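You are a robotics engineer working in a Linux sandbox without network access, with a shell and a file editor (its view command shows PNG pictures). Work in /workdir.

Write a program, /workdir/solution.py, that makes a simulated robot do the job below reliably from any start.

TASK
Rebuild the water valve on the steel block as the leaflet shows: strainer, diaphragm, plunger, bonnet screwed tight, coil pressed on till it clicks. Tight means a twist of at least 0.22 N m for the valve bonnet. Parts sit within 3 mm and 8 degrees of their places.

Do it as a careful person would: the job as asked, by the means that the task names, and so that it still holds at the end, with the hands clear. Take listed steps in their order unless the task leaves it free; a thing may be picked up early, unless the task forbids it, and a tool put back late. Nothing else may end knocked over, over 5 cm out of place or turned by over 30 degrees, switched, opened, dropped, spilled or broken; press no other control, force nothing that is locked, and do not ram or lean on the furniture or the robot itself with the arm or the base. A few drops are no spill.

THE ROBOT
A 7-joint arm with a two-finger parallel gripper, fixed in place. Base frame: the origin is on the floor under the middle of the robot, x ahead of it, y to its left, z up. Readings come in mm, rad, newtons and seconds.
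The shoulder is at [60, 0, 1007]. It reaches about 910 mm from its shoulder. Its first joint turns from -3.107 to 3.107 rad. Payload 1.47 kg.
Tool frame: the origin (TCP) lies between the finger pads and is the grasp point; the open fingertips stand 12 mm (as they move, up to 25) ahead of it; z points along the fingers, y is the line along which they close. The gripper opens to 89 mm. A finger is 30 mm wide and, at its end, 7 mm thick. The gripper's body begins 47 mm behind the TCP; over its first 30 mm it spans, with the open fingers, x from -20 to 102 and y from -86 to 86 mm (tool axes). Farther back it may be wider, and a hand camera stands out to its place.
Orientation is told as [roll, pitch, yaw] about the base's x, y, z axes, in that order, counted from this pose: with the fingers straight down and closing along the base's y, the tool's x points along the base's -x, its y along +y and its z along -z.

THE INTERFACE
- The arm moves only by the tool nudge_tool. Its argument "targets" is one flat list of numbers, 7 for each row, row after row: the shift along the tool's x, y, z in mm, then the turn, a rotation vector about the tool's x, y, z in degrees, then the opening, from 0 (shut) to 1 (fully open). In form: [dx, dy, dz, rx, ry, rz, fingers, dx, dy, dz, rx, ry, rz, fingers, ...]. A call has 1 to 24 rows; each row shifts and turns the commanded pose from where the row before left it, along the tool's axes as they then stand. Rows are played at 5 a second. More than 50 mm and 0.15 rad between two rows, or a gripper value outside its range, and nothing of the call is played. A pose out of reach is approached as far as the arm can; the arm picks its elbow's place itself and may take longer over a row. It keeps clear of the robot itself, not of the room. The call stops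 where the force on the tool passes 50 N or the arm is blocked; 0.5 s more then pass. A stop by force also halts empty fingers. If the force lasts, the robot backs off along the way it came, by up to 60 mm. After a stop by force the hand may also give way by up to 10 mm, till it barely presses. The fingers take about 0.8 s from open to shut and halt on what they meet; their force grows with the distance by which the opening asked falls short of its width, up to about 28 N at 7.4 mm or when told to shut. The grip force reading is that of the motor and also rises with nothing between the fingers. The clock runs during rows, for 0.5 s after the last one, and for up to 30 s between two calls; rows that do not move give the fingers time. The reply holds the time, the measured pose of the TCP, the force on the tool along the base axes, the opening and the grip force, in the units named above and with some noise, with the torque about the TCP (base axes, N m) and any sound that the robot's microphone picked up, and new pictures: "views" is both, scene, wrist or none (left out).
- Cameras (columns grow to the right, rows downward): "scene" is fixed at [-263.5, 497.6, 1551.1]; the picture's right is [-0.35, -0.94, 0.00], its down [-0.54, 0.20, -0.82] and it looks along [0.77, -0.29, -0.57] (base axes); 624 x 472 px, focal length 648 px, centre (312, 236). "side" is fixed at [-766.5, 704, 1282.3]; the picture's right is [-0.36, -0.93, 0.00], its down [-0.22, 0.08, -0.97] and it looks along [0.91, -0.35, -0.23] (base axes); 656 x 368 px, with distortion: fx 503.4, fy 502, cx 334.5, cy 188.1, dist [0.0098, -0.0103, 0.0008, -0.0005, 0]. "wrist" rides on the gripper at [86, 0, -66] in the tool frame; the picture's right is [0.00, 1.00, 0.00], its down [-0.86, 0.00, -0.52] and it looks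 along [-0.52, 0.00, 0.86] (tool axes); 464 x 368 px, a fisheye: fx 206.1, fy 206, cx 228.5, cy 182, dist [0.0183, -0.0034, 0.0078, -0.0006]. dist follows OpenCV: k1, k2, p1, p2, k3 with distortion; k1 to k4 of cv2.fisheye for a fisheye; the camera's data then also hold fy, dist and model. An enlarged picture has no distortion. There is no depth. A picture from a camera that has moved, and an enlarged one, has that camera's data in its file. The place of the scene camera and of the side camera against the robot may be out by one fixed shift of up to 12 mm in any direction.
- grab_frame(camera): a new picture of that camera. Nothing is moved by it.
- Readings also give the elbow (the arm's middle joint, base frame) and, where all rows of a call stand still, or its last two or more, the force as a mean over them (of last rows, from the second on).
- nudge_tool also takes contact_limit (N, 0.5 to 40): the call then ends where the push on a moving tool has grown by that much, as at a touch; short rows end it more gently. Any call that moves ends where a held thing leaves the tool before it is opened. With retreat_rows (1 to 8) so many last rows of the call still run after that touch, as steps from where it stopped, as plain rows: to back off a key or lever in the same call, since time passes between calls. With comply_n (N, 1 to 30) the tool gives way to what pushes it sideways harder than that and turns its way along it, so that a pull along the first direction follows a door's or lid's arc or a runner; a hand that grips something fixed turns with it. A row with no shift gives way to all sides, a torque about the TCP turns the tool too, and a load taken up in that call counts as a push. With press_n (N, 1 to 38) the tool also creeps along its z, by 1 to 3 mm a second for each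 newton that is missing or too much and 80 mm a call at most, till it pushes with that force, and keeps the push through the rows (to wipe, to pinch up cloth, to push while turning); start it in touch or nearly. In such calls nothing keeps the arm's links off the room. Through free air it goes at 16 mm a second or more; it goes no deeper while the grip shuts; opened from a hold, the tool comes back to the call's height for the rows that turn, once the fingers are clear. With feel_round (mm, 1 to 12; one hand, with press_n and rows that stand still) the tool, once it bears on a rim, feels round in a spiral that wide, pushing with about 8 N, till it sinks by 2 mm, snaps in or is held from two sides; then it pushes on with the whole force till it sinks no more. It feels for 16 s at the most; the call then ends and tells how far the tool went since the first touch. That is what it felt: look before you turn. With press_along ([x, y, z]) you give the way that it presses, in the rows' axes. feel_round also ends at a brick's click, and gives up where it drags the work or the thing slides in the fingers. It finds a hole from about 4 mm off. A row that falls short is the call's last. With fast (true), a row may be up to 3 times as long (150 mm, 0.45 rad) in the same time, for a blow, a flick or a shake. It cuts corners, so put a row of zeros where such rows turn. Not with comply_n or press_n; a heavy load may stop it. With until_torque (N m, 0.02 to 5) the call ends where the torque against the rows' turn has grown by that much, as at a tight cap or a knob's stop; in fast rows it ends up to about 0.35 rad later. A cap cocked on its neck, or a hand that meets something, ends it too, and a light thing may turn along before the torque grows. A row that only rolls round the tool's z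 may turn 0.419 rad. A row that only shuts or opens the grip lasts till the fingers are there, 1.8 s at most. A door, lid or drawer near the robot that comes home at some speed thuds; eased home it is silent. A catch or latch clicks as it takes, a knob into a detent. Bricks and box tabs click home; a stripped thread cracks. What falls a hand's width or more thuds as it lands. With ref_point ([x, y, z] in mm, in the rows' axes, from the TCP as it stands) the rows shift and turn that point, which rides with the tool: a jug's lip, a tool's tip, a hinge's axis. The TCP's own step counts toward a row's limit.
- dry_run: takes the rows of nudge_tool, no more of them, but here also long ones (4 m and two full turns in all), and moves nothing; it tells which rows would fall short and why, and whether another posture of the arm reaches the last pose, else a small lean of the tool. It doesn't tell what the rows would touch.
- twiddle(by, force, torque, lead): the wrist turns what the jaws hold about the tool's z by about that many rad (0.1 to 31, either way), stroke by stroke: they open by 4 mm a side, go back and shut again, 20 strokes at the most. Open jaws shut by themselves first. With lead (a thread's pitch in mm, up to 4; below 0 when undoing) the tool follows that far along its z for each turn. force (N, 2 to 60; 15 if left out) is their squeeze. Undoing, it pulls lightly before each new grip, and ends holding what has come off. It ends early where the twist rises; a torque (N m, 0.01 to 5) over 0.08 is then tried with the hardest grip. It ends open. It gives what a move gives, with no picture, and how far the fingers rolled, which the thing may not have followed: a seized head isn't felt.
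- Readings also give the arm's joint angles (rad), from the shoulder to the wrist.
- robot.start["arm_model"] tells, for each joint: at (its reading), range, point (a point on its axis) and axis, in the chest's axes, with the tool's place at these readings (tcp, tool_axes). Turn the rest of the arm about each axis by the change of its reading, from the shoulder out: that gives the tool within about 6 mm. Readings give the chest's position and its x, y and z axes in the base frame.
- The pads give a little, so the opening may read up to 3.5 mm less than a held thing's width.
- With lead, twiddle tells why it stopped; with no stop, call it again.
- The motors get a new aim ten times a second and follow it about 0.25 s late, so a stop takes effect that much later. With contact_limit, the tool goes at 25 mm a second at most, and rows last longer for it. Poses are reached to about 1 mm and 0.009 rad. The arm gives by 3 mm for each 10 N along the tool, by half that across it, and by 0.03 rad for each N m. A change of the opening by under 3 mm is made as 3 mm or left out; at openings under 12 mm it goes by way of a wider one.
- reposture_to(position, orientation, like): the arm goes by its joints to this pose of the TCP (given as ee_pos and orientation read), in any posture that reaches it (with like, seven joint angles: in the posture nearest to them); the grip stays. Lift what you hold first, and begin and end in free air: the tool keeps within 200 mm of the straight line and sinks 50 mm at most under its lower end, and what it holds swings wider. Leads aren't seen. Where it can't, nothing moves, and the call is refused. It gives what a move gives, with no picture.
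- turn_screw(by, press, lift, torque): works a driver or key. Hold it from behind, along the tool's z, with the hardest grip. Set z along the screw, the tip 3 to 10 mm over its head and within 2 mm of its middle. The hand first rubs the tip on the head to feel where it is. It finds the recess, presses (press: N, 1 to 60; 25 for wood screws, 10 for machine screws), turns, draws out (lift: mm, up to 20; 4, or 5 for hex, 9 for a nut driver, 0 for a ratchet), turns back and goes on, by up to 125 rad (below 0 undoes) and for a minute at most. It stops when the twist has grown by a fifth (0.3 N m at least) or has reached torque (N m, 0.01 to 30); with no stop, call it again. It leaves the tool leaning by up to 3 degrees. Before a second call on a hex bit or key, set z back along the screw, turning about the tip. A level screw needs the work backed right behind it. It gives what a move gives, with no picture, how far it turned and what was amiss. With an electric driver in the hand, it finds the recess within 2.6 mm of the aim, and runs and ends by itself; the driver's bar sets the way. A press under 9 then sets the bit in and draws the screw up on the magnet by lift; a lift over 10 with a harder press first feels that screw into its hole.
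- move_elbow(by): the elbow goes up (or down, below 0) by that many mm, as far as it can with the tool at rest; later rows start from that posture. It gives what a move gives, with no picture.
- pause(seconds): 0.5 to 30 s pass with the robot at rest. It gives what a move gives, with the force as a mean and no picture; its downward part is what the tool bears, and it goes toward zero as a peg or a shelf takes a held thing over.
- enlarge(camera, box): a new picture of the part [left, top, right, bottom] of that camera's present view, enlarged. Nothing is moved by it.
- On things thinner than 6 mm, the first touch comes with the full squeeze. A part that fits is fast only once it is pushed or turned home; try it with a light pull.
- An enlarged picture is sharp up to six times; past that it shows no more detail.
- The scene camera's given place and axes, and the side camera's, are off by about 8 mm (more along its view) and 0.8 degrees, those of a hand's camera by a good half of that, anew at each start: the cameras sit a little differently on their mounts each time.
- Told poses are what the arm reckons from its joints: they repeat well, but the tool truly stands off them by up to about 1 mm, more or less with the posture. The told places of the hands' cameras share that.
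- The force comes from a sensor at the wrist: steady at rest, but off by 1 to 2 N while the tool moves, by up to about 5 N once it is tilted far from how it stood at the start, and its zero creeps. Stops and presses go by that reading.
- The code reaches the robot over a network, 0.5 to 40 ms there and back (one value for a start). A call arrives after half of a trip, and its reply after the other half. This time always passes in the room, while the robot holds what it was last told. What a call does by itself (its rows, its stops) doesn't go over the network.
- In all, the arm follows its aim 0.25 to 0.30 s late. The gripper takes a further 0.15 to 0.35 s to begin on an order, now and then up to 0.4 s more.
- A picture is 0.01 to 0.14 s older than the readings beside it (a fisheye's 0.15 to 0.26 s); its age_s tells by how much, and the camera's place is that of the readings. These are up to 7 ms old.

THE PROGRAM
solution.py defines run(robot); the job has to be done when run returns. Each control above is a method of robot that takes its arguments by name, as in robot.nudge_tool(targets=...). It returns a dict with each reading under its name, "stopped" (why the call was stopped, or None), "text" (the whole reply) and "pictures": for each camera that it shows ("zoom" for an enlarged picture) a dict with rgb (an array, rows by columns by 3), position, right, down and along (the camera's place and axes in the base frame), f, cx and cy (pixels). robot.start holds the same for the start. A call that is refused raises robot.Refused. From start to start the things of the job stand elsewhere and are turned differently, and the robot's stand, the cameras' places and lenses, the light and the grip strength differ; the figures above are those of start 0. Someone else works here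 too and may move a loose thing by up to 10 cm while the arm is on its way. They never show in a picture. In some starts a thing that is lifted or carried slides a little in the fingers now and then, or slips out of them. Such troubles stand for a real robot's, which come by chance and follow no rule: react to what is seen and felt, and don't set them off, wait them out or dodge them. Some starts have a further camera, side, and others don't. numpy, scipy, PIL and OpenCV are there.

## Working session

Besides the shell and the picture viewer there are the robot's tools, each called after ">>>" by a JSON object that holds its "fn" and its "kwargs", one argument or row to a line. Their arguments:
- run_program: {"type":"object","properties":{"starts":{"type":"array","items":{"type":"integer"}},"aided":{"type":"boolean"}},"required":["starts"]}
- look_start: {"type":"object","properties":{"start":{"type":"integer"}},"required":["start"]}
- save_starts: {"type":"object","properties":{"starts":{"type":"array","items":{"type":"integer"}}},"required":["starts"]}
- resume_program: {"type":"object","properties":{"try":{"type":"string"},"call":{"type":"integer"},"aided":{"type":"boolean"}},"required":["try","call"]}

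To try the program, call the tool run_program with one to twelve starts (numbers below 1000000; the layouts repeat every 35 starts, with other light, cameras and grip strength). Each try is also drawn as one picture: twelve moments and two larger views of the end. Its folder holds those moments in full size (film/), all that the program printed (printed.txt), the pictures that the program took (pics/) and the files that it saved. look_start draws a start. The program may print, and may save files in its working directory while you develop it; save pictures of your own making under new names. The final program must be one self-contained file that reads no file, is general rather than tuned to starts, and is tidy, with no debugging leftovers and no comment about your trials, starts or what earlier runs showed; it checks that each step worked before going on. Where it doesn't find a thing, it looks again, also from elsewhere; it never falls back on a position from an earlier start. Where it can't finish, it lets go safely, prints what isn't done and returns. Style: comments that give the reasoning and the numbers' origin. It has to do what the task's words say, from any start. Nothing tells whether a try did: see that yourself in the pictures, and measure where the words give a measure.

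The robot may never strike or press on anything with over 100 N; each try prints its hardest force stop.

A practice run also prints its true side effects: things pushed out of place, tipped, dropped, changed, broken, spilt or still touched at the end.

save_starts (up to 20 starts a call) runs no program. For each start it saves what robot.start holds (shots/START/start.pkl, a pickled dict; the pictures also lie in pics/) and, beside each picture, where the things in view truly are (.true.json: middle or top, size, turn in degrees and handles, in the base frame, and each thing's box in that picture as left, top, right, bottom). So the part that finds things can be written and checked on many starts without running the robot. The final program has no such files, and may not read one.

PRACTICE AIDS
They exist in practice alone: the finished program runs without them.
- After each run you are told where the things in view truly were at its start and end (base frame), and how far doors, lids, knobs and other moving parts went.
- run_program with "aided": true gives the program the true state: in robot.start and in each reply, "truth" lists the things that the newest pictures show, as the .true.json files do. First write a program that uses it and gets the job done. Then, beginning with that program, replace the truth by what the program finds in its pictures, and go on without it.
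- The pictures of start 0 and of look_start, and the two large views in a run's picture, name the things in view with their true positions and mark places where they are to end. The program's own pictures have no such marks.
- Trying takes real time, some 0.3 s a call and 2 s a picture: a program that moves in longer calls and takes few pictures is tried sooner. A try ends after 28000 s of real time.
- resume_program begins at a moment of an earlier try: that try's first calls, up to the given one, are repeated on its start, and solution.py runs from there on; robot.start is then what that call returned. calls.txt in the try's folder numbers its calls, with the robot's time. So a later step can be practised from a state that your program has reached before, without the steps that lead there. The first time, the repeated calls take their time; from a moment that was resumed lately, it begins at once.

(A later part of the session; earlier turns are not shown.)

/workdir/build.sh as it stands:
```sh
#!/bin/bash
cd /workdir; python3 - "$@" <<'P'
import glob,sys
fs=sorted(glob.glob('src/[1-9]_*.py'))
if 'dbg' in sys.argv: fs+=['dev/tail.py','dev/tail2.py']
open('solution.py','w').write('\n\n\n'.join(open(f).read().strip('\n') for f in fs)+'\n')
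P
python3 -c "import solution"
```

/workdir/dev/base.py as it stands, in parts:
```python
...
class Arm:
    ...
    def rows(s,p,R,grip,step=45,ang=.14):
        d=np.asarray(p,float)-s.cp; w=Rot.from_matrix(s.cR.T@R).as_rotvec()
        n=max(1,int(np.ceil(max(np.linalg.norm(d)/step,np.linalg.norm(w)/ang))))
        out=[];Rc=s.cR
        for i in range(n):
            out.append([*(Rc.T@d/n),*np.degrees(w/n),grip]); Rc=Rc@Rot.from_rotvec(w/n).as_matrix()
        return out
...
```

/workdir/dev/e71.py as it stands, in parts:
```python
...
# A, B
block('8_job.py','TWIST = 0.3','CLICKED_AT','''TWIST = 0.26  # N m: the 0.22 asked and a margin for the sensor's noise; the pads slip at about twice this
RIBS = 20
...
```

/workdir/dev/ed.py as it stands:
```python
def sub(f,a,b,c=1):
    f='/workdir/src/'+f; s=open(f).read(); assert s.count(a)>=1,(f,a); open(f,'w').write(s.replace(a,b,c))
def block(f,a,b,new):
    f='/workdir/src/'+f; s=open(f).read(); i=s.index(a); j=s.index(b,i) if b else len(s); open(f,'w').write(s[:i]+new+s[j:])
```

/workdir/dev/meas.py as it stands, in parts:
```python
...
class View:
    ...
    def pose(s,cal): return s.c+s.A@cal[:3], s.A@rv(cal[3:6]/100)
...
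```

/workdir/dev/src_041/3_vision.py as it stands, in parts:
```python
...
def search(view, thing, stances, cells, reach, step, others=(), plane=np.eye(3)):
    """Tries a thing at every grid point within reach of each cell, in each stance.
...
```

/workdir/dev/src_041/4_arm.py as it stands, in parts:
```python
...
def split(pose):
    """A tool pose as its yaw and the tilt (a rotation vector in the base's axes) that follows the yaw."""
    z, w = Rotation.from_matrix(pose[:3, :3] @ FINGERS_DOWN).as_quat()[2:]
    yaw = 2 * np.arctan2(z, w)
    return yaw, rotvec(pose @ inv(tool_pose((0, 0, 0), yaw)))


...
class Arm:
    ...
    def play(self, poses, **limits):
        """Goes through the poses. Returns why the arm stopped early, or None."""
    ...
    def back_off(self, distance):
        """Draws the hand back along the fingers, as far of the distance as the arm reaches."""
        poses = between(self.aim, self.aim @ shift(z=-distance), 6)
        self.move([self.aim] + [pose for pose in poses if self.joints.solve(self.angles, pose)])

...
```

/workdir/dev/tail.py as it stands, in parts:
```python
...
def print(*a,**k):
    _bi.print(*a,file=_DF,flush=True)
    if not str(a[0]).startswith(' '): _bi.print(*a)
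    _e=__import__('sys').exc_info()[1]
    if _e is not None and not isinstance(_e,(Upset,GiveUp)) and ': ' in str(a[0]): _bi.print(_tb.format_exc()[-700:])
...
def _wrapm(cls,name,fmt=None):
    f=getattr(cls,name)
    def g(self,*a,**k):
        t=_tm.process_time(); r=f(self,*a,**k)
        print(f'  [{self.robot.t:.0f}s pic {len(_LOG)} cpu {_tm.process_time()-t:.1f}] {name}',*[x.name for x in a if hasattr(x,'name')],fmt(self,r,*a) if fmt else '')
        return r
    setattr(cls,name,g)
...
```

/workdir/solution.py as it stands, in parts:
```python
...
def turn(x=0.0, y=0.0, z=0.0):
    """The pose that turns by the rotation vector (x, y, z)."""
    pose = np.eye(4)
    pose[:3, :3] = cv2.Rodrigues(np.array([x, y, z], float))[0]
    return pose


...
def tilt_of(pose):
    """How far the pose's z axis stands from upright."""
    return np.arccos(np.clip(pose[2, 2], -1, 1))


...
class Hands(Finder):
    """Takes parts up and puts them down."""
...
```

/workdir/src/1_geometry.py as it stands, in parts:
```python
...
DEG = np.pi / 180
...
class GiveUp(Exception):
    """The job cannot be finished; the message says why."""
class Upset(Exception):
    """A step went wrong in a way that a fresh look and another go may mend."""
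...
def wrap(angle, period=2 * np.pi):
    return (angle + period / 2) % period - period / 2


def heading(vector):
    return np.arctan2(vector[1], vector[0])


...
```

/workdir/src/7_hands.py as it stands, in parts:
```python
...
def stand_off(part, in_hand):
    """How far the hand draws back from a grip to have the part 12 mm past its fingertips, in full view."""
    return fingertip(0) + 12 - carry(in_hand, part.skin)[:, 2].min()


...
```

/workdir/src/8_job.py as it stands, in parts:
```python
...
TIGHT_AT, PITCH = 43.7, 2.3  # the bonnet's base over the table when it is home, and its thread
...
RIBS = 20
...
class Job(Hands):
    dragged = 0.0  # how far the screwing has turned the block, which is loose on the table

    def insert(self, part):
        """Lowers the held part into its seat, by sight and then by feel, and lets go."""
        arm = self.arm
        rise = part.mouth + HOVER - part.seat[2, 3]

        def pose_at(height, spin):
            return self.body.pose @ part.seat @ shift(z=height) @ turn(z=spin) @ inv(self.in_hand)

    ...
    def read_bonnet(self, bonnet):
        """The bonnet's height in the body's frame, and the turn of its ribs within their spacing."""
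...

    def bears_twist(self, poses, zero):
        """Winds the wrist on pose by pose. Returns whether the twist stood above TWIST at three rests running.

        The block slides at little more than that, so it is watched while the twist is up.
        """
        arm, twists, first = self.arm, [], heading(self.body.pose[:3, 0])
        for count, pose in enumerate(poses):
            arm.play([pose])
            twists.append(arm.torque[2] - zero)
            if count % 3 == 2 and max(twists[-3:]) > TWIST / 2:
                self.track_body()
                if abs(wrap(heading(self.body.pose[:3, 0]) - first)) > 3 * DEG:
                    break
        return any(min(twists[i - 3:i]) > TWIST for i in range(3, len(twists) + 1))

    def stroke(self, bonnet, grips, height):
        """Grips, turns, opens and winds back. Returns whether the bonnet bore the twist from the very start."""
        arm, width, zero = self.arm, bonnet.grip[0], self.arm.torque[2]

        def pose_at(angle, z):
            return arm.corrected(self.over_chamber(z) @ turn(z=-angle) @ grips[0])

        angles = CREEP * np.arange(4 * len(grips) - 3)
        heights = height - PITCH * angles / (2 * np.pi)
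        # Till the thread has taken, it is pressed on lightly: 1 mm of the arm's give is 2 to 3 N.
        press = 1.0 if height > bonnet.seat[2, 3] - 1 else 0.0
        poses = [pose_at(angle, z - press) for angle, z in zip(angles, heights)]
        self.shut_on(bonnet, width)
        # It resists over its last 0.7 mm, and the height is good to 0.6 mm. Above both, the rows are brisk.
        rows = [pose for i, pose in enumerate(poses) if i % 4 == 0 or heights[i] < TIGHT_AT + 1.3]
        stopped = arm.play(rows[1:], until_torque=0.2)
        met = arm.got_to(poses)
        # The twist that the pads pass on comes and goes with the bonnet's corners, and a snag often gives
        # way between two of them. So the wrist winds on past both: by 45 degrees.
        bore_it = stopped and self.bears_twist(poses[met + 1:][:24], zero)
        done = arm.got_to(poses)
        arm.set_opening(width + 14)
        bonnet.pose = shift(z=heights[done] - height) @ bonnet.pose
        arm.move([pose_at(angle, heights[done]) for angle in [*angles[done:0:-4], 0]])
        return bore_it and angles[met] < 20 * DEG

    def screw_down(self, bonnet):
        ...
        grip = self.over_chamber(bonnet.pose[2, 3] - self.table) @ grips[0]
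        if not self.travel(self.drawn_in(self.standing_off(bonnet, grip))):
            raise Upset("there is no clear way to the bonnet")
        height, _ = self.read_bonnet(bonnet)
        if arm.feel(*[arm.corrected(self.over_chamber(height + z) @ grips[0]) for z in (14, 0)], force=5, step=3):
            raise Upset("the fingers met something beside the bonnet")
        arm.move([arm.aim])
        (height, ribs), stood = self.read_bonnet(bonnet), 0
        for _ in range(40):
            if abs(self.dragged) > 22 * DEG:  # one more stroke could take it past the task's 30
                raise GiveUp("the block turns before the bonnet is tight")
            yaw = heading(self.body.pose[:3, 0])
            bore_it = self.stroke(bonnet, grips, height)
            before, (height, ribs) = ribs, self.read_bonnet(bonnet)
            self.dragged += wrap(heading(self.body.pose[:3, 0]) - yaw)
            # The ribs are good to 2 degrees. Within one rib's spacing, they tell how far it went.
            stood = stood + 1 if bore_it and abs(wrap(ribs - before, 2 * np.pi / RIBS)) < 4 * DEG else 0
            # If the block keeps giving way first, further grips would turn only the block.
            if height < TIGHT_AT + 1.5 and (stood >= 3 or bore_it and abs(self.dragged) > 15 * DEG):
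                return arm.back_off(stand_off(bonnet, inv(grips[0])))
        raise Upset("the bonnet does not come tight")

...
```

```bash
cd /workdir/dev && cat > e72.py <<'P'
from ed import *
sub('8_job.py','''    dragged = 0.0  # how far the screwing has turned the block, which is loose on the table
''','''    block_yaw = None  # before the screwing, which can drag the block round: it lies loose on the table
''')
sub('8_job.py','''    def bears_twist(self''','''    def turn_till_resisted(self, poses, zero):
        """Returns whether the twist rose on the way. A call counts the rise from its own start, so it starts slack."""
        for first in range(0, len(poses), 24):
            if self.arm.torque[2] - zero > 0.1 or self.arm.play(poses[first:first + 24], until_torque=0.2):
                return True
        return False

    def bears_twist(self''')
sub('8_job.py','''        stopped = arm.play(rows[1:], until_torque=0.2)
''','''        resisted = self.turn_till_resisted(rows[1:], zero)
''')
sub('8_job.py','bore_it = stopped and self','bore_it = resisted and self')
block('8_job.py','        for _ in range(40):','        raise Upset("the bonnet does not come tight")','''        if self.block_yaw is None:
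            self.block_yaw = heading(self.body.pose[:3, 0])
        for _ in range(40):
            bore_it = self.stroke(bonnet, grips, height)
            before, (height, ribs) = ribs, self.read_bonnet(bonnet)
            # The ribs are good to 2 degrees. Within one rib's spacing, they tell how far it went.
            stood = stood + 1 if bore_it and abs(wrap(ribs - before, 2 * np.pi / RIBS)) < 4 * DEG else 0
            # If the block keeps giving way first, further grips would turn only the block.
            dragged = abs(wrap(heading(self.body.pose[:3, 0]) - self.block_yaw))
            if height < TIGHT_AT + 1.5 and (stood >= 3 or bore_it and dragged > 15 * DEG):
                return arm.back_off(stand_off(bonnet, inv(grips[0])))
            if dragged > 22 * DEG:  # one more stroke could take it past the task's 30
                raise GiveUp("the block turns before the bonnet is tight")
''')
P
python3 e72.py && cat > tail2.py <<'P'
_bt=Job.bears_twist
def _b(self,b,z):
    tw=[]; pl=self.arm.play
    def p(poses,**k):
        r=pl(poses,**k); tw.append(self.arm.torque[2]-z); return r
    self.arm.play=p
    try: r=_bt(self,b,z)
    finally: del self.arm.play
    print('      bears',r,' '.join(f'{100*t:.0f}' for t in tw)); return r
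Job.bears_twist=_b
_wrapm(Job,'stroke',lambda s,r,*a:r); _wrapm(Job,'screw_down')
P
cat > hook_extra.py <<'P'


_sd=Job.screw_down; _arc=Job.arc
def _a(self,b): self._g=_arc(self,b); return self._g
Job.arc=_a
def _sd2(self,b):
    bo=self.arm.back_off; todo=[1]
    def late(d):
        if todo and self.block_yaw is not None and not self.held:
            todo.pop(); print('  TIGHT')
            for _ in range(2):
                h,_r=self.read_bonnet(b); self.stroke(b,self._g,h)
            self.read_bonnet(b)
        bo(d)
    self.arm.back_off=late
    try: _sd(self,b)
    finally: del self.arm.back_off
Job.screw_down=_sd2
P
cat > t63.py <<'P'
import re,glob,sys
for f in sorted(glob.glob('runs/%s_*/dbg.txt'%sys.argv[1])):
    out=[];tot=0;prev=None;b0=None;n=0;mark=''
    for l in open(f):
        m=re.search(r'read_bonnet bonnet z ([\d.]+) ribs (\S+) .*TRUE \[.*, ([\d.]+)\] y(\S+) t\S+ body y(\S+)',l)
        if m and m[5]!='None':
            rel=float(m[4])-float(m[5]); b0=float(m[5]) if b0 is None else b0
            if prev is not None:
                tot+=(prev-rel+20)%360-20
                if mark: out.append(f'{mark}{tot:.0f}'+(f'({m[1][:4]},r{float(m[2]):.0f},b{(b0-float(m[5])+180)%360-180:.0f})' if tot>950 else ''))
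            prev=rel; mark=''
        elif '] stroke' in l: mark=('S' if 'True' in l else mark or ' ')
        elif 'bears' in l: mark='B' if 'True' in l else 'x'
        elif 'TIGHT' in l: out.append('|')
    print(f.split('/')[1],' '.join(out))
P
cd /workdir; awk 'length>120{print FILENAME": "FNR}' src/*.py; ./build.sh && cd dev && timeout 550 python3 -u mock.py 22 2>&1 | tail
```

```text
22 done 371.69999999998987 267 49.919684171676636 ['strainer', 'diaphragm', 'plunger', 'bonnet', 'coil']
```

```bash
cd /workdir && cat > dev/hook_ends.py <<'P'


_tg=Hands.top_grips
def _tg2(self,part):
    g=_tg(self,part); var=int(abs(self.robot.start['ee_pos'][0])*10+.5)%3
    if part.name=='strainer' and var:
        least=(15,23)[var-1]*DEG
        e=[(p,w) for p,w in g if w>10 and tilt_of(p@turn(y=np.pi))>least]
        print('  ENDS variant',var,len(e)); return e+g
    return g
Hands.top_grips=_tg2
P
./build.sh dbg && cat dev/hook_extra.py dev/hook_ends.py >> solution.py && python3 -c "import solution"
```

```text
(no output)
```

>>> {"fn": "run_program", "kwargs": {
  "starts": [1,2,4,10,28,30,60,72,85,99,104,108],
  "aided": true
}}

```text
start 1: the program ran to its end; ended at 147 s after 113 calls; force stops 0; side effects: none; picture: runs/042_start1/film.png
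truly, at the start (base frame, mm): water valve body middle [729.0, 97.0, 778.0], turned -161.0 degrees; inlet strainer middle [554.0, 133.0, 771.0], turned 171.0 degrees; valve diaphragm middle [418.0, 172.0, 768.0], turned -26.0 degrees; valve plunger middle [404.0, 131.0, 772.0], turned -61.0 degrees; valve bonnet middle [528.0, 75.0, 786.0], turned 171.0 degrees; solenoid coil middle [443.0, 87.0, 772.0], turned 171.0 degrees; valve parts board middle [487.0, 110.0, 757.0], turned 171.0 degrees
truly, at the end (base frame, mm): water valve body middle [729.0, 97.0, 778.0], turned -161.0 degrees; inlet strainer middle [554.0, 133.0, 771.0], turned 171.0 degrees; valve diaphragm middle [418.0, 172.0, 768.0], turned -26.0 degrees; valve plunger middle [404.0, 131.0, 772.0], turned -61.0 degrees; valve bonnet middle [528.0, 75.0, 786.0], turned 171.0 degrees; solenoid coil middle [443.0, 87.0, 772.0], turned 171.0 degrees; valve parts board middle [487.0, 110.0, 757.0], turned 171.0 degrees; water valve leaflet middle [699.0, -126.0, 883.0], turned -176.0 degrees
 step()
    ~~~~^^
  File "solution.py", line 1133, in get_bearings
    self.map_obstacles(pairs)
    ~~~~~~~~~~~~~~~~~~^^^^^^^
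  File "solution.py", line 2137, in g
    print(f'  [{self.robot.t:.0f}s pic {len(_LOG)} cpu {_tm.process_time()-t:.1f}] {name}',*[x.name for x in a if hasattr(x,'name')],fmt(self,r,*a) if fmt else '')
               ^^^^^^^^^^^^^^^^^^
TypeError: unsupported format string passed to function.__format__

find the valve and the parts: unsupported format string passed to function.__format__
Traceback (most recent call last):
  File "solution.py", line 2053, in rebuild
    step()
    ~~~~^^
  File "solution.py", line 1133, in get_bearings
    self.map_obstacles(pairs)
    ~~~~~~~~~~~~~~~~~~^^^^^^^
  File "solution.py", line 2137, in g
    print(f'  [{self.robot.t:.0f}s pic {len(_LOG)} cpu {_tm.process_time()-t:.1f}] {name}',*[x.name for x in a if hasattr(x,'name')],fmt(self,r,*a) if fmt else '')
               ^^^^^^^^^^^^^^^^^^
TypeError: unsupported format string passed to function.__format__

find the valve and the parts: unsupported format string passed to function.__format__
Traceback (most recent call last):
  File "solution.py", line 2053, in rebuild
    step()
    ~~~~^^
  File "solution.py", line 1133, in get_bearings
    self.map_obstacles(pairs)
    ~~~~~~~~~~~~~~~~~~^^^^^^^
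  File "solution.py", line 2137, in g
    print(f'  [{self.robot.t:.0f}s pic {len(_LOG)} cpu {_tm.process_time()-t:.1f}] {name}',*[x.name for x in a if hasattr(x,'name')],fmt(self,r,*a) if fmt else '')
               ^^^^^^^^^^^^^^^^^^
TypeError: unsupported format string passed to function.__format__

find the valve and the parts: unsupported format string passed to function.__format__
Traceback (most recent call last):
  File "solution.py", line 2053, in rebuild
    step()
    ~~~~^^
  File "solution.py", line 1133, in get_bearings
    self.map_obstacles(pairs)
    ~~~~~~~~~~~~~~~~~~^^^^^^^
  File "solution.py", line 2137, in g
    print(f'  [{self.robot.t:.0f}s pic {len(_LOG)} cpu {_tm.process_time()-t:.1f}] {name}',*[x.name for x in a if hasattr(x,'name')],fmt(self,r,*a) if fmt else '')
               ^^^^^^^^^^^^^^^^^^
TypeError: unsupported format string passed to function.__format__

Stopped: 10 attempts to find the valve and the parts failed. Not done: find the valve and the parts, fit the strainer, fit the diaphragm, fit the plunger, fit the bonnet, screw the bonnet tight, fit the coil, press the coil home, check the result, take the hand away.

start 2: the program ran to its end; ended at 156 s after 119 calls; force stops 0; side effects: none; picture: runs/042_start2/film.png
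truly, at the start (base frame, mm): water valve body middle [614.0, 325.0, 778.0], turned 103.0 degrees; inlet strainer middle [540.0, -11.0, 763.0], turned -176.0 degrees; valve diaphragm middle [611.0, 79.0, 768.0], turned -92.0 degrees; valve plunger middle [610.0, 19.0, 772.0], turned -92.0 degrees; valve bonnet middle [674.0, 122.0, 786.0], turned -92.0 degrees; solenoid coil middle [646.0, 5.0, 772.0], turned 5.0 degrees
truly, at the end (base frame, mm): water valve body middle [614.0, 325.0, 778.0], turned 103.0 degrees; inlet strainer middle [540.0, -11.0, 763.0], turned -176.0 degrees; valve diaphragm middle [611.0, 79.0, 768.0], turned -92.0 degrees; valve plunger middle [610.0, 19.0, 772.0], turned -92.0 degrees; valve bonnet middle [674.0, 122.0, 786.0], turned -92.0 degrees; solenoid coil middle [646.0, 5.0, 772.0], turned 5.0 degrees; valve parts board middle [645.0, 78.0, 757.0], turned -92.0 degrees; water valve leaflet middle [875.0, 277.0, 883.0], turned -87.0 degrees
 step()
    ~~~~^^
  File "solution.py", line 1133, in get_bearings
    self.map_obstacles(pairs)
    ~~~~~~~~~~~~~~~~~~^^^^^^^
  File "solution.py", line 2137, in g
    print(f'  [{self.robot.t:.0f}s pic {len(_LOG)} cpu {_tm.process_time()-t:.1f}] {name}',*[x.name for x in a if hasattr(x,'name')],fmt(self,r,*a) if fmt else '')
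               ^^^^^^^^^^^^^^^^^^
TypeError: unsupported format string passed to function.__format__

find the valve and the parts: unsupported format string passed to function.__format__
Traceback (most recent call last):
  File "solution.py", line 2053, in rebuild
    step()
    ~~~~^^
  File "solution.py", line 1133, in get_bearings
    self.map_obstacles(pairs)
    ~~~~~~~~~~~~~~~~~~^^^^^^^
  File "solution.py", line 2137, in g
    print(f'  [{self.robot.t:.0f}s pic {len(_LOG)} cpu {_tm.process_time()-t:.1f}] {name}',*[x.name for x in a if hasattr(x,'name')],fmt(self,r,*a) if fmt else '')
               ^^^^^^^^^^^^^^^^^^
TypeError: unsupported format string passed to function.__format__

find the valve and the parts: unsupported format string passed to function.__format__
Traceback (most recent call last):
  File "solution.py", line 2053, in rebuild
    step()
    ~~~~^^
  File "solution.py", line 1133, in get_bearings
    self.map_obstacles(pairs)
    ~~~~~~~~~~~~~~~~~~^^^^^^^
  File "solution.py", line 2137, in g
    print(f'  [{self.robot.t:.0f}s pic {len(_LOG)} cpu {_tm.process_time()-t:.1f}] {name}',*[x.name for x in a if hasattr(x,'name')],fmt(self,r,*a) if fmt else '')
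               ^^^^^^^^^^^^^^^^^^
TypeError: unsupported format string passed to function.__format__

find the valve and the parts: unsupported format string passed to function.__format__
Traceback (most recent call last):
  File "solution.py", line 2053, in rebuild
    step()
    ~~~~^^
  File "solution.py", line 1133, in get_bearings
    self.map_obstacles(pairs)
    ~~~~~~~~~~~~~~~~~~^^^^^^^
  File "solution.py", line 2137, in g
    print(f'  [{self.robot.t:.0f}s pic {len(_LOG)} cpu {_tm.process_time()-t:.1f}] {name}',*[x.name for x in a if hasattr(x,'name')],fmt(self,r,*a) if fmt else '')
               ^^^^^^^^^^^^^^^^^^
TypeError: unsupported format string passed to function.__format__

Stopped: 10 attempts to find the valve and the parts failed. Not done: find the valve and the parts, fit the strainer, fit the diaphragm, fit the plunger, fit the bonnet, screw the bonnet tight, fit the coil, press the coil home, check the result, take the hand away.

start 4: the program ran to its end; ended at 146 s after 113 calls; force stops 0; side effects: none; picture: runs/042_start4/film.png
truly, at the start (base frame, mm): water valve body middle [678.0, 272.0, 778.0], turned -163.0 degrees; inlet strainer middle [509.0, 339.0, 771.0], turned 176.0 degrees; valve diaphragm middle [447.0, 344.0, 768.0], turned 176.0 degrees; valve plunger middle [361.0, 272.0, 772.0], turned -85.0 degrees; valve bonnet middle [487.0, 279.0, 786.0], turned 176.0 degrees; solenoid coil middle [402.0, 285.0, 772.0], turned 176.0 degrees; carrot top middle [447.0, -168.0, 762.0], turned -150.0 degrees; scrap saucer middle [460.0, -190.0, 760.0], turned 0.0 degrees; celery stub middle [448.0, -210.0, 762.0], turned -30.0 degrees; lemon peel middle [485.0, -190.0, 763.0], turned 90.0 degrees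; water valve leaflet middle [717.0, 40.0, 883.0], turned 170.0 degrees
truly, at the end (base frame, mm): water valve body middle [678.0, 272.0, 778.0], turned -163.0 degrees; inlet strainer middle [509.0, 339.0, 771.0], turned 176.0 degrees; valve diaphragm middle [447.0, 344.0, 768.0], turned 176.0 degrees; valve plunger middle [361.0, 272.0, 772.0], turned -85.0 degrees; valve bonnet middle [487.0, 279.0, 786.0], turned 176.0 degrees; solenoid coil middle [402.0, 285.0, 772.0], turned 176.0 degrees; valve parts board middle [444.0, 310.0, 757.0], turned 176.0 degrees
 step()
    ~~~~^^
  File "solution.py", line 1133, in get_bearings
    self.map_obstacles(pairs)
    ~~~~~~~~~~~~~~~~~~^^^^^^^
  File "solution.py", line 2137, in g
    print(f'  [{self.robot.t:.0f}s pic {len(_LOG)} cpu {_tm.process_time()-t:.1f}] {name}',*[x.name for x in a if hasattr(x,'name')],fmt(self,r,*a) if fmt else '')
               ^^^^^^^^^^^^^^^^^^
TypeError: unsupported format string passed to function.__format__

find the valve and the parts: unsupported format string passed to function.__format__
Traceback (most recent call last):
  File "solution.py", line 2053, in rebuild
    step()
    ~~~~^^
  File "solution.py", line 1133, in get_bearings
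    self.map_obstacles(pairs)
    ~~~~~~~~~~~~~~~~~~^^^^^^^
  File "solution.py", line 2137, in g
    print(f'  [{self.robot.t:.0f}s pic {len(_LOG)} cpu {_tm.process_time()-t:.1f}] {name}',*[x.name for x in a if hasattr(x,'name')],fmt(self,r,*a) if fmt else '')
               ^^^^^^^^^^^^^^^^^^
TypeError: unsupported format string passed to function.__format__

find the valve and the parts: unsupported format string passed to function.__format__
Traceback (most recent call last):
  File "solution.py", line 2053, in rebuild
    step()
    ~~~~^^
  File "solution.py", line 1133, in get_bearings
    self.map_obstacles(pairs)
    ~~~~~~~~~~~~~~~~~~^^^^^^^
  File "solution.py", line 2137, in g
    print(f'  [{self.robot.t:.0f}s pic {len(_LOG)} cpu {_tm.process_time()-t:.1f}] {name}',*[x.name for x in a if hasattr(x,'name')],fmt(self,r,*a) if fmt else '')
               ^^^^^^^^^^^^^^^^^^
TypeError: unsupported format string passed to function.__format__

find the valve and the parts: unsupported format string passed to function.__format__
Traceback (most recent call last):
  File "solution.py", line 2053, in rebuild
    step()
    ~~~~^^
  File "solution.py", line 1133, in get_bearings
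    self.map_obstacles(pairs)
    ~~~~~~~~~~~~~~~~~~^^^^^^^
  File "solution.py", line 2137, in g
    print(f'  [{self.robot.t:.0f}s pic {len(_LOG)} cpu {_tm.process_time()-t:.1f}] {name}',*[x.name for x in a if hasattr(x,'name')],fmt(self,r,*a) if fmt else '')
               ^^^^^^^^^^^^^^^^^^
TypeError: unsupported format string passed to function.__format__

Stopped: 10 attempts to find the valve and the parts failed. Not done: find the valve and the parts, fit the strainer, fit the diaphragm, fit the plunger, fit the bonnet, screw the bonnet tight, fit the coil, press the coil home, check the result, take the hand away.

start 10: the program ran to its end; ended at 151 s after 117 calls; force stops 0; side effects: none; picture: runs/042_start10/film.png
truly, at the start (base frame, mm): water valve body middle [705.0, 280.0, 778.0], turned -86.0 degrees; inlet strainer middle [386.0, 266.0, 763.0], turned -123.0 degrees; valve diaphragm middle [495.0, 265.0, 768.0], turned -18.0 degrees; valve plunger middle [456.0, 261.0, 772.0], turned -61.0 degrees; valve bonnet middle [547.0, 209.0, 786.0], turned 175.0 degrees; solenoid coil middle [449.0, 197.0, 772.0], turned 57.0 degrees; water valve leaflet middle [668.0, -33.0, 883.0], turned 176.0 degrees; carrot top middle [497.0, -218.0, 762.0], turned -150.0 degrees; scrap saucer middle [510.0, -240.0, 760.0], turned 0.0 degrees; lemon peel middle [535.0, -240.0, 763.0], turned 90.0 degrees; celery stub middle [498.0, -260.0, 762.0], turned -30.0 degrees; valve parts board middle [504.0, 240.0, 757.0], turned 175.0 degrees
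truly, at the end (base frame, mm): water valve body middle [705.0, 280.0, 778.0], turned -86.0 degrees; inlet strainer middle [386.0, 266.0, 763.0], turned -123.0 degrees; valve diaphragm middle [495.0, 265.0, 768.0], turned -18.0 degrees; valve plunger middle [456.0, 261.0, 772.0], turned -61.0 degrees; valve bonnet middle [547.0, 209.0, 786.0], turned 175.0 degrees; solenoid coil middle [449.0, 197.0, 772.0], turned 57.0 degrees; valve parts board middle [504.0, 240.0, 757.0], turned 175.0 degrees; water valve leaflet middle [668.0, -33.0, 883.0], turned 176.0 degrees
 step()
    ~~~~^^
  File "solution.py", line 1133, in get_bearings
    self.map_obstacles(pairs)
    ~~~~~~~~~~~~~~~~~~^^^^^^^
  File "solution.py", line 2137, in g
    print(f'  [{self.robot.t:.0f}s pic {len(_LOG)} cpu {_tm.process_time()-t:.1f}] {name}',*[x.name for x in a if hasattr(x,'name')],fmt(self,r,*a) if fmt else '')
               ^^^^^^^^^^^^^^^^^^
TypeError: unsupported format string passed to function.__format__

find the valve and the parts: unsupported format string passed to function.__format__
Traceback (most recent call last):
  File "solution.py", line 2053, in rebuild
    step()
    ~~~~^^
  File "solution.py", line 1133, in get_bearings
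    self.map_obstacles(pairs)
    ~~~~~~~~~~~~~~~~~~^^^^^^^
  File "solution.py", line 2137, in g
    print(f'  [{self.robot.t:.0f}s pic {len(_LOG)} cpu {_tm.process_time()-t:.1f}] {name}',*[x.name for x in a if hasattr(x,'name')],fmt(self,r,*a) if fmt else '')
               ^^^^^^^^^^^^^^^^^^
TypeError: unsupported format string passed to function.__format__

find the valve and the parts: unsupported format string passed to function.__format__
Traceback (most recent call last):
  File "solution.py", line 2053, in rebuild
    step()
    ~~~~^^
  File "solution.py", line 1133, in get_bearings
    self.map_obstacles(pairs)
    ~~~~~~~~~~~~~~~~~~^^^^^^^
  File "solution.py", line 2137, in g
    print(f'  [{self.robot.t:.0f}s pic {len(_LOG)} cpu {_tm.process_time()-t:.1f}] {name}',*[x.name for x in a if hasattr(x,'name')],fmt(self,r,*a) if fmt else '')
               ^^^^^^^^^^^^^^^^^^
TypeError: unsupported format string passed to function.__format__

find the valve and the parts: unsupported format string passed to function.__format__
Traceback (most recent call last):
  File "solution.py", line 2053, in rebuild
    step()
    ~~~~^^
  File "solution.py", line 1133, in get_bearings
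    self.map_obstacles(pairs)
    ~~~~~~~~~~~~~~~~~~^^^^^^^
  File "solution.py", line 2137, in g
    print(f'  [{self.robot.t:.0f}s pic {len(_LOG)} cpu {_tm.process_time()-t:.1f}] {name}',*[x.name for x in a if hasattr(x,'name')],fmt(self,r,*a) if fmt else '')
               ^^^^^^^^^^^^^^^^^^
TypeError: unsupported format string passed to function.__format__

Stopped: 10 attempts to find the valve and the parts failed. Not done: find the valve and the parts, fit the strainer, fit the diaphragm, fit the plunger, fit the bonnet, screw the bonnet tight, fit the coil, press the coil home, check the result, take the hand away.

start 28: the program ran to its end; ended at 142 s after 111 calls; force stops 0; side effects: none; picture: runs/042_start28/film.png
truly, at the start (base frame, mm): water valve body middle [691.0, 311.0, 778.0], turned -82.0 degrees; inlet strainer middle [475.0, 149.0, 759.0], turned 20.0 degrees; valve diaphragm middle [531.0, 306.0, 768.0], turned -99.0 degrees; valve plunger middle [403.0, 312.0, 772.0], turned -158.0 degrees; valve bonnet middle [533.0, 250.0, 786.0], turned -178.0 degrees; solenoid coil middle [470.0, 296.0, 772.0], turned 62.0 degrees; valve parts board middle [487.0, 277.0, 757.0], turned -178.0 degrees; water valve leaflet middle [704.0, 38.0, 883.0], turned -179.0 degrees
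truly, at the end (base frame, mm): water valve body middle [691.0, 311.0, 778.0], turned -82.0 degrees; inlet strainer middle [475.0, 149.0, 759.0], turned 20.0 degrees; valve diaphragm middle [531.0, 306.0, 768.0], turned -99.0 degrees; valve plunger middle [403.0, 312.0, 772.0], turned -158.0 degrees; valve bonnet middle [533.0, 250.0, 786.0], turned -178.0 degrees; solenoid coil middle [470.0, 296.0, 772.0], turned 62.0 degrees; valve parts board middle [487.0, 277.0, 757.0], turned -178.0 degrees
 step()
    ~~~~^^
  File "solution.py", line 1133, in get_bearings
    self.map_obstacles(pairs)
    ~~~~~~~~~~~~~~~~~~^^^^^^^
  File "solution.py", line 2137, in g
    print(f'  [{self.robot.t:.0f}s pic {len(_LOG)} cpu {_tm.process_time()-t:.1f}] {name}',*[x.name for x in a if hasattr(x,'name')],fmt(self,r,*a) if fmt else '')
               ^^^^^^^^^^^^^^^^^^
TypeError: unsupported format string passed to function.__format__

find the valve and the parts: unsupported format string passed to function.__format__
Traceback (most recent call last):
  File "solution.py", line 2053, in rebuild
    step()
    ~~~~^^
  File "solution.py", line 1133, in get_bearings
    self.map_obstacles(pairs)
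    ~~~~~~~~~~~~~~~~~~^^^^^^^
  File "solution.py", line 2137, in g
    print(f'  [{self.robot.t:.0f}s pic {len(_LOG)} cpu {_tm.process_time()-t:.1f}] {name}',*[x.name for x in a if hasattr(x,'name')],fmt(self,r,*a) if fmt else '')
               ^^^^^^^^^^^^^^^^^^
TypeError: unsupported format string passed to function.__format__

find the valve and the parts: unsupported format string passed to function.__format__
Traceback (most recent call last):
  File "solution.py", line 2053, in rebuild
    step()
    ~~~~^^
  File "solution.py", line 1133, in get_bearings
    self.map_obstacles(pairs)
    ~~~~~~~~~~~~~~~~~~^^^^^^^
  File "solution.py", line 2137, in g
    print(f'  [{self.robot.t:.0f}s pic {len(_LOG)} cpu {_tm.process_time()-t:.1f}] {name}',*[x.name for x in a if hasattr(x,'name')],fmt(self,r,*a) if fmt else '')
               ^^^^^^^^^^^^^^^^^^
TypeError: unsupported format string passed to function.__format__

find the valve and the parts: unsupported format string passed to function.__format__
Traceback (most recent call last):
  File "solution.py", line 2053, in rebuild
    step()
    ~~~~^^
  File "solution.py", line 1133, in get_bearings
    self.map_obstacles(pairs)
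    ~~~~~~~~~~~~~~~~~~^^^^^^^
  File "solution.py", line 2137, in g
    print(f'  [{self.robot.t:.0f}s pic {len(_LOG)} cpu {_tm.process_time()-t:.1f}] {name}',*[x.name for x in a if hasattr(x,'name')],fmt(self,r,*a) if fmt else '')
               ^^^^^^^^^^^^^^^^^^
TypeError: unsupported format string passed to function.__format__

Stopped: 10 attempts to find the valve and the parts failed. Not done: find the valve and the parts, fit the strainer, fit the diaphragm, fit the plunger, fit the bonnet, screw the bonnet tight, fit the coil, press the coil home, check the result, take the hand away.

start 30: the program ran to its end; ended at 146 s after 111 calls; force stops 0; side effects: none; picture: runs/042_start30/film.png
truly, at the start (base frame, mm): water valve body middle [713.0, 294.0, 778.0], turned -179.0 degrees; inlet strainer middle [563.0, 246.0, 771.0], turned -179.0 degrees; valve diaphragm middle [501.0, 245.0, 768.0], turned -179.0 degrees; valve plunger middle [533.0, 249.0, 772.0], turned -8.0 degrees; valve bonnet middle [547.0, 184.0, 786.0], turned -179.0 degrees; solenoid coil middle [462.0, 182.0, 772.0], turned -179.0 degrees; valve parts board middle [501.0, 211.0, 757.0], turned -179.0 degrees
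truly, at the end (base frame, mm): water valve body middle [713.0, 294.0, 778.0], turned -179.0 degrees; inlet strainer middle [563.0, 246.0, 771.0], turned -179.0 degrees; valve diaphragm middle [501.0, 245.0, 768.0], turned -179.0 degrees; valve plunger middle [533.0, 249.0, 772.0], turned -8.0 degrees; valve bonnet middle [547.0, 184.0, 786.0], turned -179.0 degrees; solenoid coil middle [462.0, 182.0, 772.0], turned -179.0 degrees; valve parts board middle [501.0, 211.0, 757.0], turned -179.0 degrees; water valve leaflet middle [691.0, 10.0, 883.0], turned 175.0 degrees
 step()
    ~~~~^^
  File "solution.py", line 1133, in get_bearings
    self.map_obstacles(pairs)
    ~~~~~~~~~~~~~~~~~~^^^^^^^
  File "solution.py", line 2137, in g
    print(f'  [{self.robot.t:.0f}s pic {len(_LOG)} cpu {_tm.process_time()-t:.1f}] {name}',*[x.name for x in a if hasattr(x,'name')],fmt(self,r,*a) if fmt else '')
               ^^^^^^^^^^^^^^^^^^
TypeError: unsupported format string passed to function.__format__

find the valve and the parts: unsupported format string passed to function.__format__
Traceback (most recent call last):
  File "solution.py", line 2053, in rebuild
    step()
    ~~~~^^
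  File "solution.py", line 1133, in get_bearings
    self.map_obstacles(pairs)
    ~~~~~~~~~~~~~~~~~~^^^^^^^
  File "solution.py", line 2137, in g
    print(f'  [{self.robot.t:.0f}s pic {len(_LOG)} cpu {_tm.process_time()-t:.1f}] {name}',*[x.name for x in a if hasattr(x,'name')],fmt(self,r,*a) if fmt else '')
               ^^^^^^^^^^^^^^^^^^
TypeError: unsupported format string passed to function.__format__

find the valve and the parts: unsupported format string passed to function.__format__
Traceback (most recent call last):
  File "solution.py", line 2053, in rebuild
    step()
    ~~~~^^
  File "solution.py", line 1133, in get_bearings
    self.map_obstacles(pairs)
    ~~~~~~~~~~~~~~~~~~^^^^^^^
  File "solution.py", line 2137, in g
    print(f'  [{self.robot.t:.0f}s pic {len(_LOG)} cpu {_tm.process_time()-t:.1f}] {name}',*[x.name for x in a if hasattr(x,'name')],fmt(self,r,*a) if fmt else '')
               ^^^^^^^^^^^^^^^^^^
TypeError: unsupported format string passed to function.__format__

find the valve and the parts: unsupported format string passed to function.__format__
Traceback (most recent call last):
  File "solution.py", line 2053, in rebuild
    step()
    ~~~~^^
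  File "solution.py", line 1133, in get_bearings
    self.map_obstacles(pairs)
    ~~~~~~~~~~~~~~~~~~^^^^^^^
  File "solution.py", line 2137, in g
    print(f'  [{self.robot.t:.0f}s pic {len(_LOG)} cpu {_tm.process_time()-t:.1f}] {name}',*[x.name for x in a if hasattr(x,'name')],fmt(self,r,*a) if fmt else '')
               ^^^^^^^^^^^^^^^^^^
TypeError: unsupported format string passed to function.__format__

Stopped: 10 attempts to find the valve and the parts failed. Not done: find the valve and the parts, fit the strainer, fit the diaphragm, fit the plunger, fit the bonnet, screw the bonnet tight, fit the coil, press the coil home, check the result, take the hand away.

start 60: the program ran to its end; ended at 148 s after 111 calls; force stops 0; side effects: none; picture: runs/042_start60/film.png
truly, at the start (base frame, mm): water valve body middle [311.0, 561.0, 778.0], turned 74.0 degrees; inlet strainer middle [339.0, 407.0, 771.0], turned -96.0 degrees; valve diaphragm middle [333.0, 357.0, 768.0], turned -50.0 degrees; valve plunger middle [344.0, 314.0, 772.0], turned -32.0 degrees; valve bonnet middle [403.0, 363.0, 781.0], turned -137.0 degrees; solenoid coil middle [340.0, 262.0, 773.0], turned -126.0 degrees
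truly, at the end (base frame, mm): water valve body middle [311.0, 561.0, 778.0], turned 74.0 degrees; inlet strainer middle [339.0, 407.0, 771.0], turned -96.0 degrees; valve diaphragm middle [333.0, 357.0, 768.0], turned -50.0 degrees; valve plunger middle [344.0, 314.0, 772.0], turned -32.0 degrees; valve bonnet middle [403.0, 363.0, 781.0], turned -137.0 degrees; solenoid coil middle [340.0, 262.0, 773.0], turned -126.0 degrees; valve parts board middle [366.0, 342.0, 757.0], turned -96.0 degrees
 step()
    ~~~~^^
  File "solution.py", line 1133, in get_bearings
    self.map_obstacles(pairs)
    ~~~~~~~~~~~~~~~~~~^^^^^^^
  File "solution.py", line 2137, in g
    print(f'  [{self.robot.t:.0f}s pic {len(_LOG)} cpu {_tm.process_time()-t:.1f}] {name}',*[x.name for x in a if hasattr(x,'name')],fmt(self,r,*a) if fmt else '')
               ^^^^^^^^^^^^^^^^^^
TypeError: unsupported format string passed to function.__format__

find the valve and the parts: unsupported format string passed to function.__format__
Traceback (most recent call last):
  File "solution.py", line 2053, in rebuild
    step()
    ~~~~^^
  File "solution.py", line 1133, in get_bearings
    self.map_obstacles(pairs)
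    ~~~~~~~~~~~~~~~~~~^^^^^^^
  File "solution.py", line 2137, in g
    print(f'  [{self.robot.t:.0f}s pic {len(_LOG)} cpu {_tm.process_time()-t:.1f}] {name}',*[x.name for x in a if hasattr(x,'name')],fmt(self,r,*a) if fmt else '')
               ^^^^^^^^^^^^^^^^^^
TypeError: unsupported format string passed to function.__format__

find the valve and the parts: unsupported format string passed to function.__format__
Traceback (most recent call last):
  File "solution.py", line 2053, in rebuild
    step()
    ~~~~^^
  File "solution.py", line 1133, in get_bearings
    self.map_obstacles(pairs)
    ~~~~~~~~~~~~~~~~~~^^^^^^^
  File "solution.py", line 2137, in g
    print(f'  [{self.robot.t:.0f}s pic {len(_LOG)} cpu {_tm.process_time()-t:.1f}] {name}',*[x.name for x in a if hasattr(x,'name')],fmt(self,r,*a) if fmt else '')
               ^^^^^^^^^^^^^^^^^^
TypeError: unsupported format string passed to function.__format__

find the valve and the parts: unsupported format string passed to function.__format__
Traceback (most recent call last):
  File "solution.py", line 2053, in rebuild
    step()
    ~~~~^^
  File "solution.py", line 1133, in get_bearings
    self.map_obstacles(pairs)
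    ~~~~~~~~~~~~~~~~~~^^^^^^^
  File "solution.py", line 2137, in g
    print(f'  [{self.robot.t:.0f}s pic {len(_LOG)} cpu {_tm.process_time()-t:.1f}] {name}',*[x.name for x in a if hasattr(x,'name')],fmt(self,r,*a) if fmt else '')
               ^^^^^^^^^^^^^^^^^^
TypeError: unsupported format string passed to function.__format__

Stopped: 10 attempts to find the valve and the parts failed. Not done: find the valve and the parts, fit the strainer, fit the diaphragm, fit the plunger, fit the bonnet, screw the bonnet tight, fit the coil, press the coil home, check the result, take the hand away.

start 72: the program ran to its end; ended at 154 s after 118 calls; force stops 0; side effects: none; picture: runs/042_start72/film.png
truly, at the start (base frame, mm): water valve body middle [614.0, 325.0, 778.0], turned 103.0 degrees; inlet strainer middle [540.0, -11.0, 763.0], turned -176.0 degrees; valve diaphragm middle [611.0, 79.0, 768.0], turned -92.0 degrees; valve plunger middle [610.0, 19.0, 772.0], turned -92.0 degrees; valve bonnet middle [674.0, 122.0, 786.0], turned -92.0 degrees; solenoid coil middle [646.0, 5.0, 772.0], turned 5.0 degrees; valve parts board middle [645.0, 78.0, 757.0], turned -92.0 degrees
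truly, at the end (base frame, mm): water valve body middle [614.0, 325.0, 778.0], turned 103.0 degrees; inlet strainer middle [540.0, -11.0, 763.0], turned -176.0 degrees; valve diaphragm middle [611.0, 79.0, 768.0], turned -92.0 degrees; valve plunger middle [610.0, 19.0, 772.0], turned -92.0 degrees; valve bonnet middle [674.0, 122.0, 786.0], turned -92.0 degrees; solenoid coil middle [646.0, 5.0, 772.0], turned 5.0 degrees; valve parts board middle [645.0, 78.0, 757.0], turned -92.0 degrees; water valve leaflet middle [875.0, 277.0, 883.0], turned -87.0 degrees
 step()
    ~~~~^^
  File "solution.py", line 1133, in get_bearings
    self.map_obstacles(pairs)
    ~~~~~~~~~~~~~~~~~~^^^^^^^
  File "solution.py", line 2137, in g
    print(f'  [{self.robot.t:.0f}s pic {len(_LOG)} cpu {_tm.process_time()-t:.1f}] {name}',*[x.name for x in a if hasattr(x,'name')],fmt(self,r,*a) if fmt else '')
               ^^^^^^^^^^^^^^^^^^
TypeError: unsupported format string passed to function.__format__

find the valve and the parts: unsupported format string passed to function.__format__
Traceback (most recent call last):
  File "solution.py", line 2053, in rebuild
    step()
    ~~~~^^
  File "solution.py", line 1133, in get_bearings
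    self.map_obstacles(pairs)
    ~~~~~~~~~~~~~~~~~~^^^^^^^
  File "solution.py", line 2137, in g
    print(f'  [{self.robot.t:.0f}s pic {len(_LOG)} cpu {_tm.process_time()-t:.1f}] {name}',*[x.name for x in a if hasattr(x,'name')],fmt(self,r,*a) if fmt else '')
               ^^^^^^^^^^^^^^^^^^
TypeError: unsupported format string passed to function.__format__

find the valve and the parts: unsupported format string passed to function.__format__
Traceback (most recent call last):
  File "solution.py", line 2053, in rebuild
    step()
    ~~~~^^
  File "solution.py", line 1133, in get_bearings
    self.map_obstacles(pairs)
    ~~~~~~~~~~~~~~~~~~^^^^^^^
  File "solution.py", line 2137, in g
    print(f'  [{self.robot.t:.0f}s pic {len(_LOG)} cpu {_tm.process_time()-t:.1f}] {name}',*[x.name for x in a if hasattr(x,'name')],fmt(self,r,*a) if fmt else '')
               ^^^^^^^^^^^^^^^^^^
TypeError: unsupported format string passed to function.__format__

find the valve and the parts: unsupported format string passed to function.__format__
Traceback (most recent call last):
  File "solution.py", line 2053, in rebuild
    step()
    ~~~~^^
  File "solution.py", line 1133, in get_bearings
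    self.map_obstacles(pairs)
    ~~~~~~~~~~~~~~~~~~^^^^^^^
  File "solution.py", line 2137, in g
    print(f'  [{self.robot.t:.0f}s pic {len(_LOG)} cpu {_tm.process_time()-t:.1f}] {name}',*[x.name for x in a if hasattr(x,'name')],fmt(self,r,*a) if fmt else '')
               ^^^^^^^^^^^^^^^^^^
TypeError: unsupported format string passed to function.__format__

Stopped: 10 attempts to find the valve and the parts failed. Not done: find the valve and the parts, fit the strainer, fit the diaphragm, fit the plunger, fit the bonnet, screw the bonnet tight, fit the coil, press the coil home, check the result, take the hand away.

start 85: the program ran to its end; ended at 144 s after 111 calls; force stops 0; side effects: none; picture: runs/042_start85/film.png
truly, at the start (base frame, mm): water valve body middle [629.0, 255.0, 778.0], turned 65.0 degrees; inlet strainer middle [466.0, 352.0, 771.0], turned -72.0 degrees; valve diaphragm middle [396.0, 331.0, 768.0], turned -74.0 degrees; valve plunger middle [335.0, 260.0, 772.0], turned -63.0 degrees; valve bonnet middle [457.0, 275.0, 781.0], turned -9.0 degrees; solenoid coil middle [342.0, 305.0, 772.0], turned -157.0 degrees; valve parts board middle [413.0, 316.0, 757.0], turned -166.0 degrees; water valve leaflet middle [619.0, 32.0, 883.0], turned -179.0 degrees
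truly, at the end (base frame, mm): water valve body middle [629.0, 255.0, 778.0], turned 65.0 degrees; inlet strainer middle [466.0, 352.0, 771.0], turned -72.0 degrees; valve diaphragm middle [396.0, 331.0, 768.0], turned -74.0 degrees; valve plunger middle [335.0, 260.0, 772.0], turned -63.0 degrees; valve bonnet middle [457.0, 275.0, 781.0], turned -9.0 degrees; solenoid coil middle [342.0, 305.0, 772.0], turned -157.0 degrees; valve parts board middle [413.0, 316.0, 757.0], turned -166.0 degrees
 step()
    ~~~~^^
  File "solution.py", line 1133, in get_bearings
    self.map_obstacles(pairs)
    ~~~~~~~~~~~~~~~~~~^^^^^^^
  File "solution.py", line 2137, in g
    print(f'  [{self.robot.t:.0f}s pic {len(_LOG)} cpu {_tm.process_time()-t:.1f}] {name}',*[x.name for x in a if hasattr(x,'name')],fmt(self,r,*a) if fmt else '')
               ^^^^^^^^^^^^^^^^^^
TypeError: unsupported format string passed to function.__format__

find the valve and the parts: unsupported format string passed to function.__format__
Traceback (most recent call last):
  File "solution.py", line 2053, in rebuild
    step()
    ~~~~^^
  File "solution.py", line 1133, in get_bearings
    self.map_obstacles(pairs)
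    ~~~~~~~~~~~~~~~~~~^^^^^^^
  File "solution.py", line 2137, in g
    print(f'  [{self.robot.t:.0f}s pic {len(_LOG)} cpu {_tm.process_time()-t:.1f}] {name}',*[x.name for x in a if hasattr(x,'name')],fmt(self,r,*a) if fmt else '')
               ^^^^^^^^^^^^^^^^^^
TypeError: unsupported format string passed to function.__format__

find the valve and the parts: unsupported format string passed to function.__format__
Traceback (most recent call last):
  File "solution.py", line 2053, in rebuild
    step()
    ~~~~^^
  File "solution.py", line 1133, in get_bearings
    self.map_obstacles(pairs)
    ~~~~~~~~~~~~~~~~~~^^^^^^^
  File "solution.py", line 2137, in g
    print(f'  [{self.robot.t:.0f}s pic {len(_LOG)} cpu {_tm.process_time()-t:.1f}] {name}',*[x.name for x in a if hasattr(x,'name')],fmt(self,r,*a) if fmt else '')
               ^^^^^^^^^^^^^^^^^^
TypeError: unsupported format string passed to function.__format__

find the valve and the parts: unsupported format string passed to function.__format__
Traceback (most recent call last):
  File "solution.py", line 2053, in rebuild
    step()
    ~~~~^^
  File "solution.py", line 1133, in get_bearings
    self.map_obstacles(pairs)
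    ~~~~~~~~~~~~~~~~~~^^^^^^^
  File "solution.py", line 2137, in g
    print(f'  [{self.robot.t:.0f}s pic {len(_LOG)} cpu {_tm.process_time()-t:.1f}] {name}',*[x.name for x in a if hasattr(x,'name')],fmt(self,r,*a) if fmt else '')
               ^^^^^^^^^^^^^^^^^^
TypeError: unsupported format string passed to function.__format__

Stopped: 10 attempts to find the valve and the parts failed. Not done: find the valve and the parts, fit the strainer, fit the diaphragm, fit the plunger, fit the bonnet, screw the bonnet tight, fit the coil, press the coil home, check the result, take the hand away.

start 99: the program ran to its end; ended at 145 s after 113 calls; force stops 0; side effects: none; picture: runs/042_start99/film.png
truly, at the start (base frame, mm): water valve body middle [708.0, 206.0, 778.0], turned 129.0 degrees; inlet strainer middle [554.0, 236.0, 771.0], turned 172.0 degrees; valve diaphragm middle [492.0, 245.0, 768.0], turned 172.0 degrees; valve plunger middle [395.0, 169.0, 772.0], turned 164.0 degrees; valve bonnet middle [528.0, 177.0, 786.0], turned 172.0 degrees; solenoid coil middle [464.0, 199.0, 772.0], turned 105.0 degrees; valve parts board middle [487.0, 212.0, 757.0], turned 172.0 degrees; water valve leaflet middle [676.0, -16.0, 883.0], turned -179.0 degrees
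truly, at the end (base frame, mm): water valve body middle [708.0, 206.0, 778.0], turned 129.0 degrees; inlet strainer middle [554.0, 236.0, 771.0], turned 172.0 degrees; valve diaphragm middle [492.0, 245.0, 768.0], turned 172.0 degrees; valve plunger middle [395.0, 169.0, 772.0], turned 164.0 degrees; valve bonnet middle [528.0, 177.0, 786.0], turned 172.0 degrees; solenoid coil middle [464.0, 199.0, 772.0], turned 105.0 degrees; valve parts board middle [487.0, 212.0, 757.0], turned 172.0 degrees; water valve leaflet middle [676.0, -16.0, 883.0], turned -179.0 degrees
 step()
    ~~~~^^
  File "solution.py", line 1133, in get_bearings
    self.map_obstacles(pairs)
    ~~~~~~~~~~~~~~~~~~^^^^^^^
  File "solution.py", line 2137, in g
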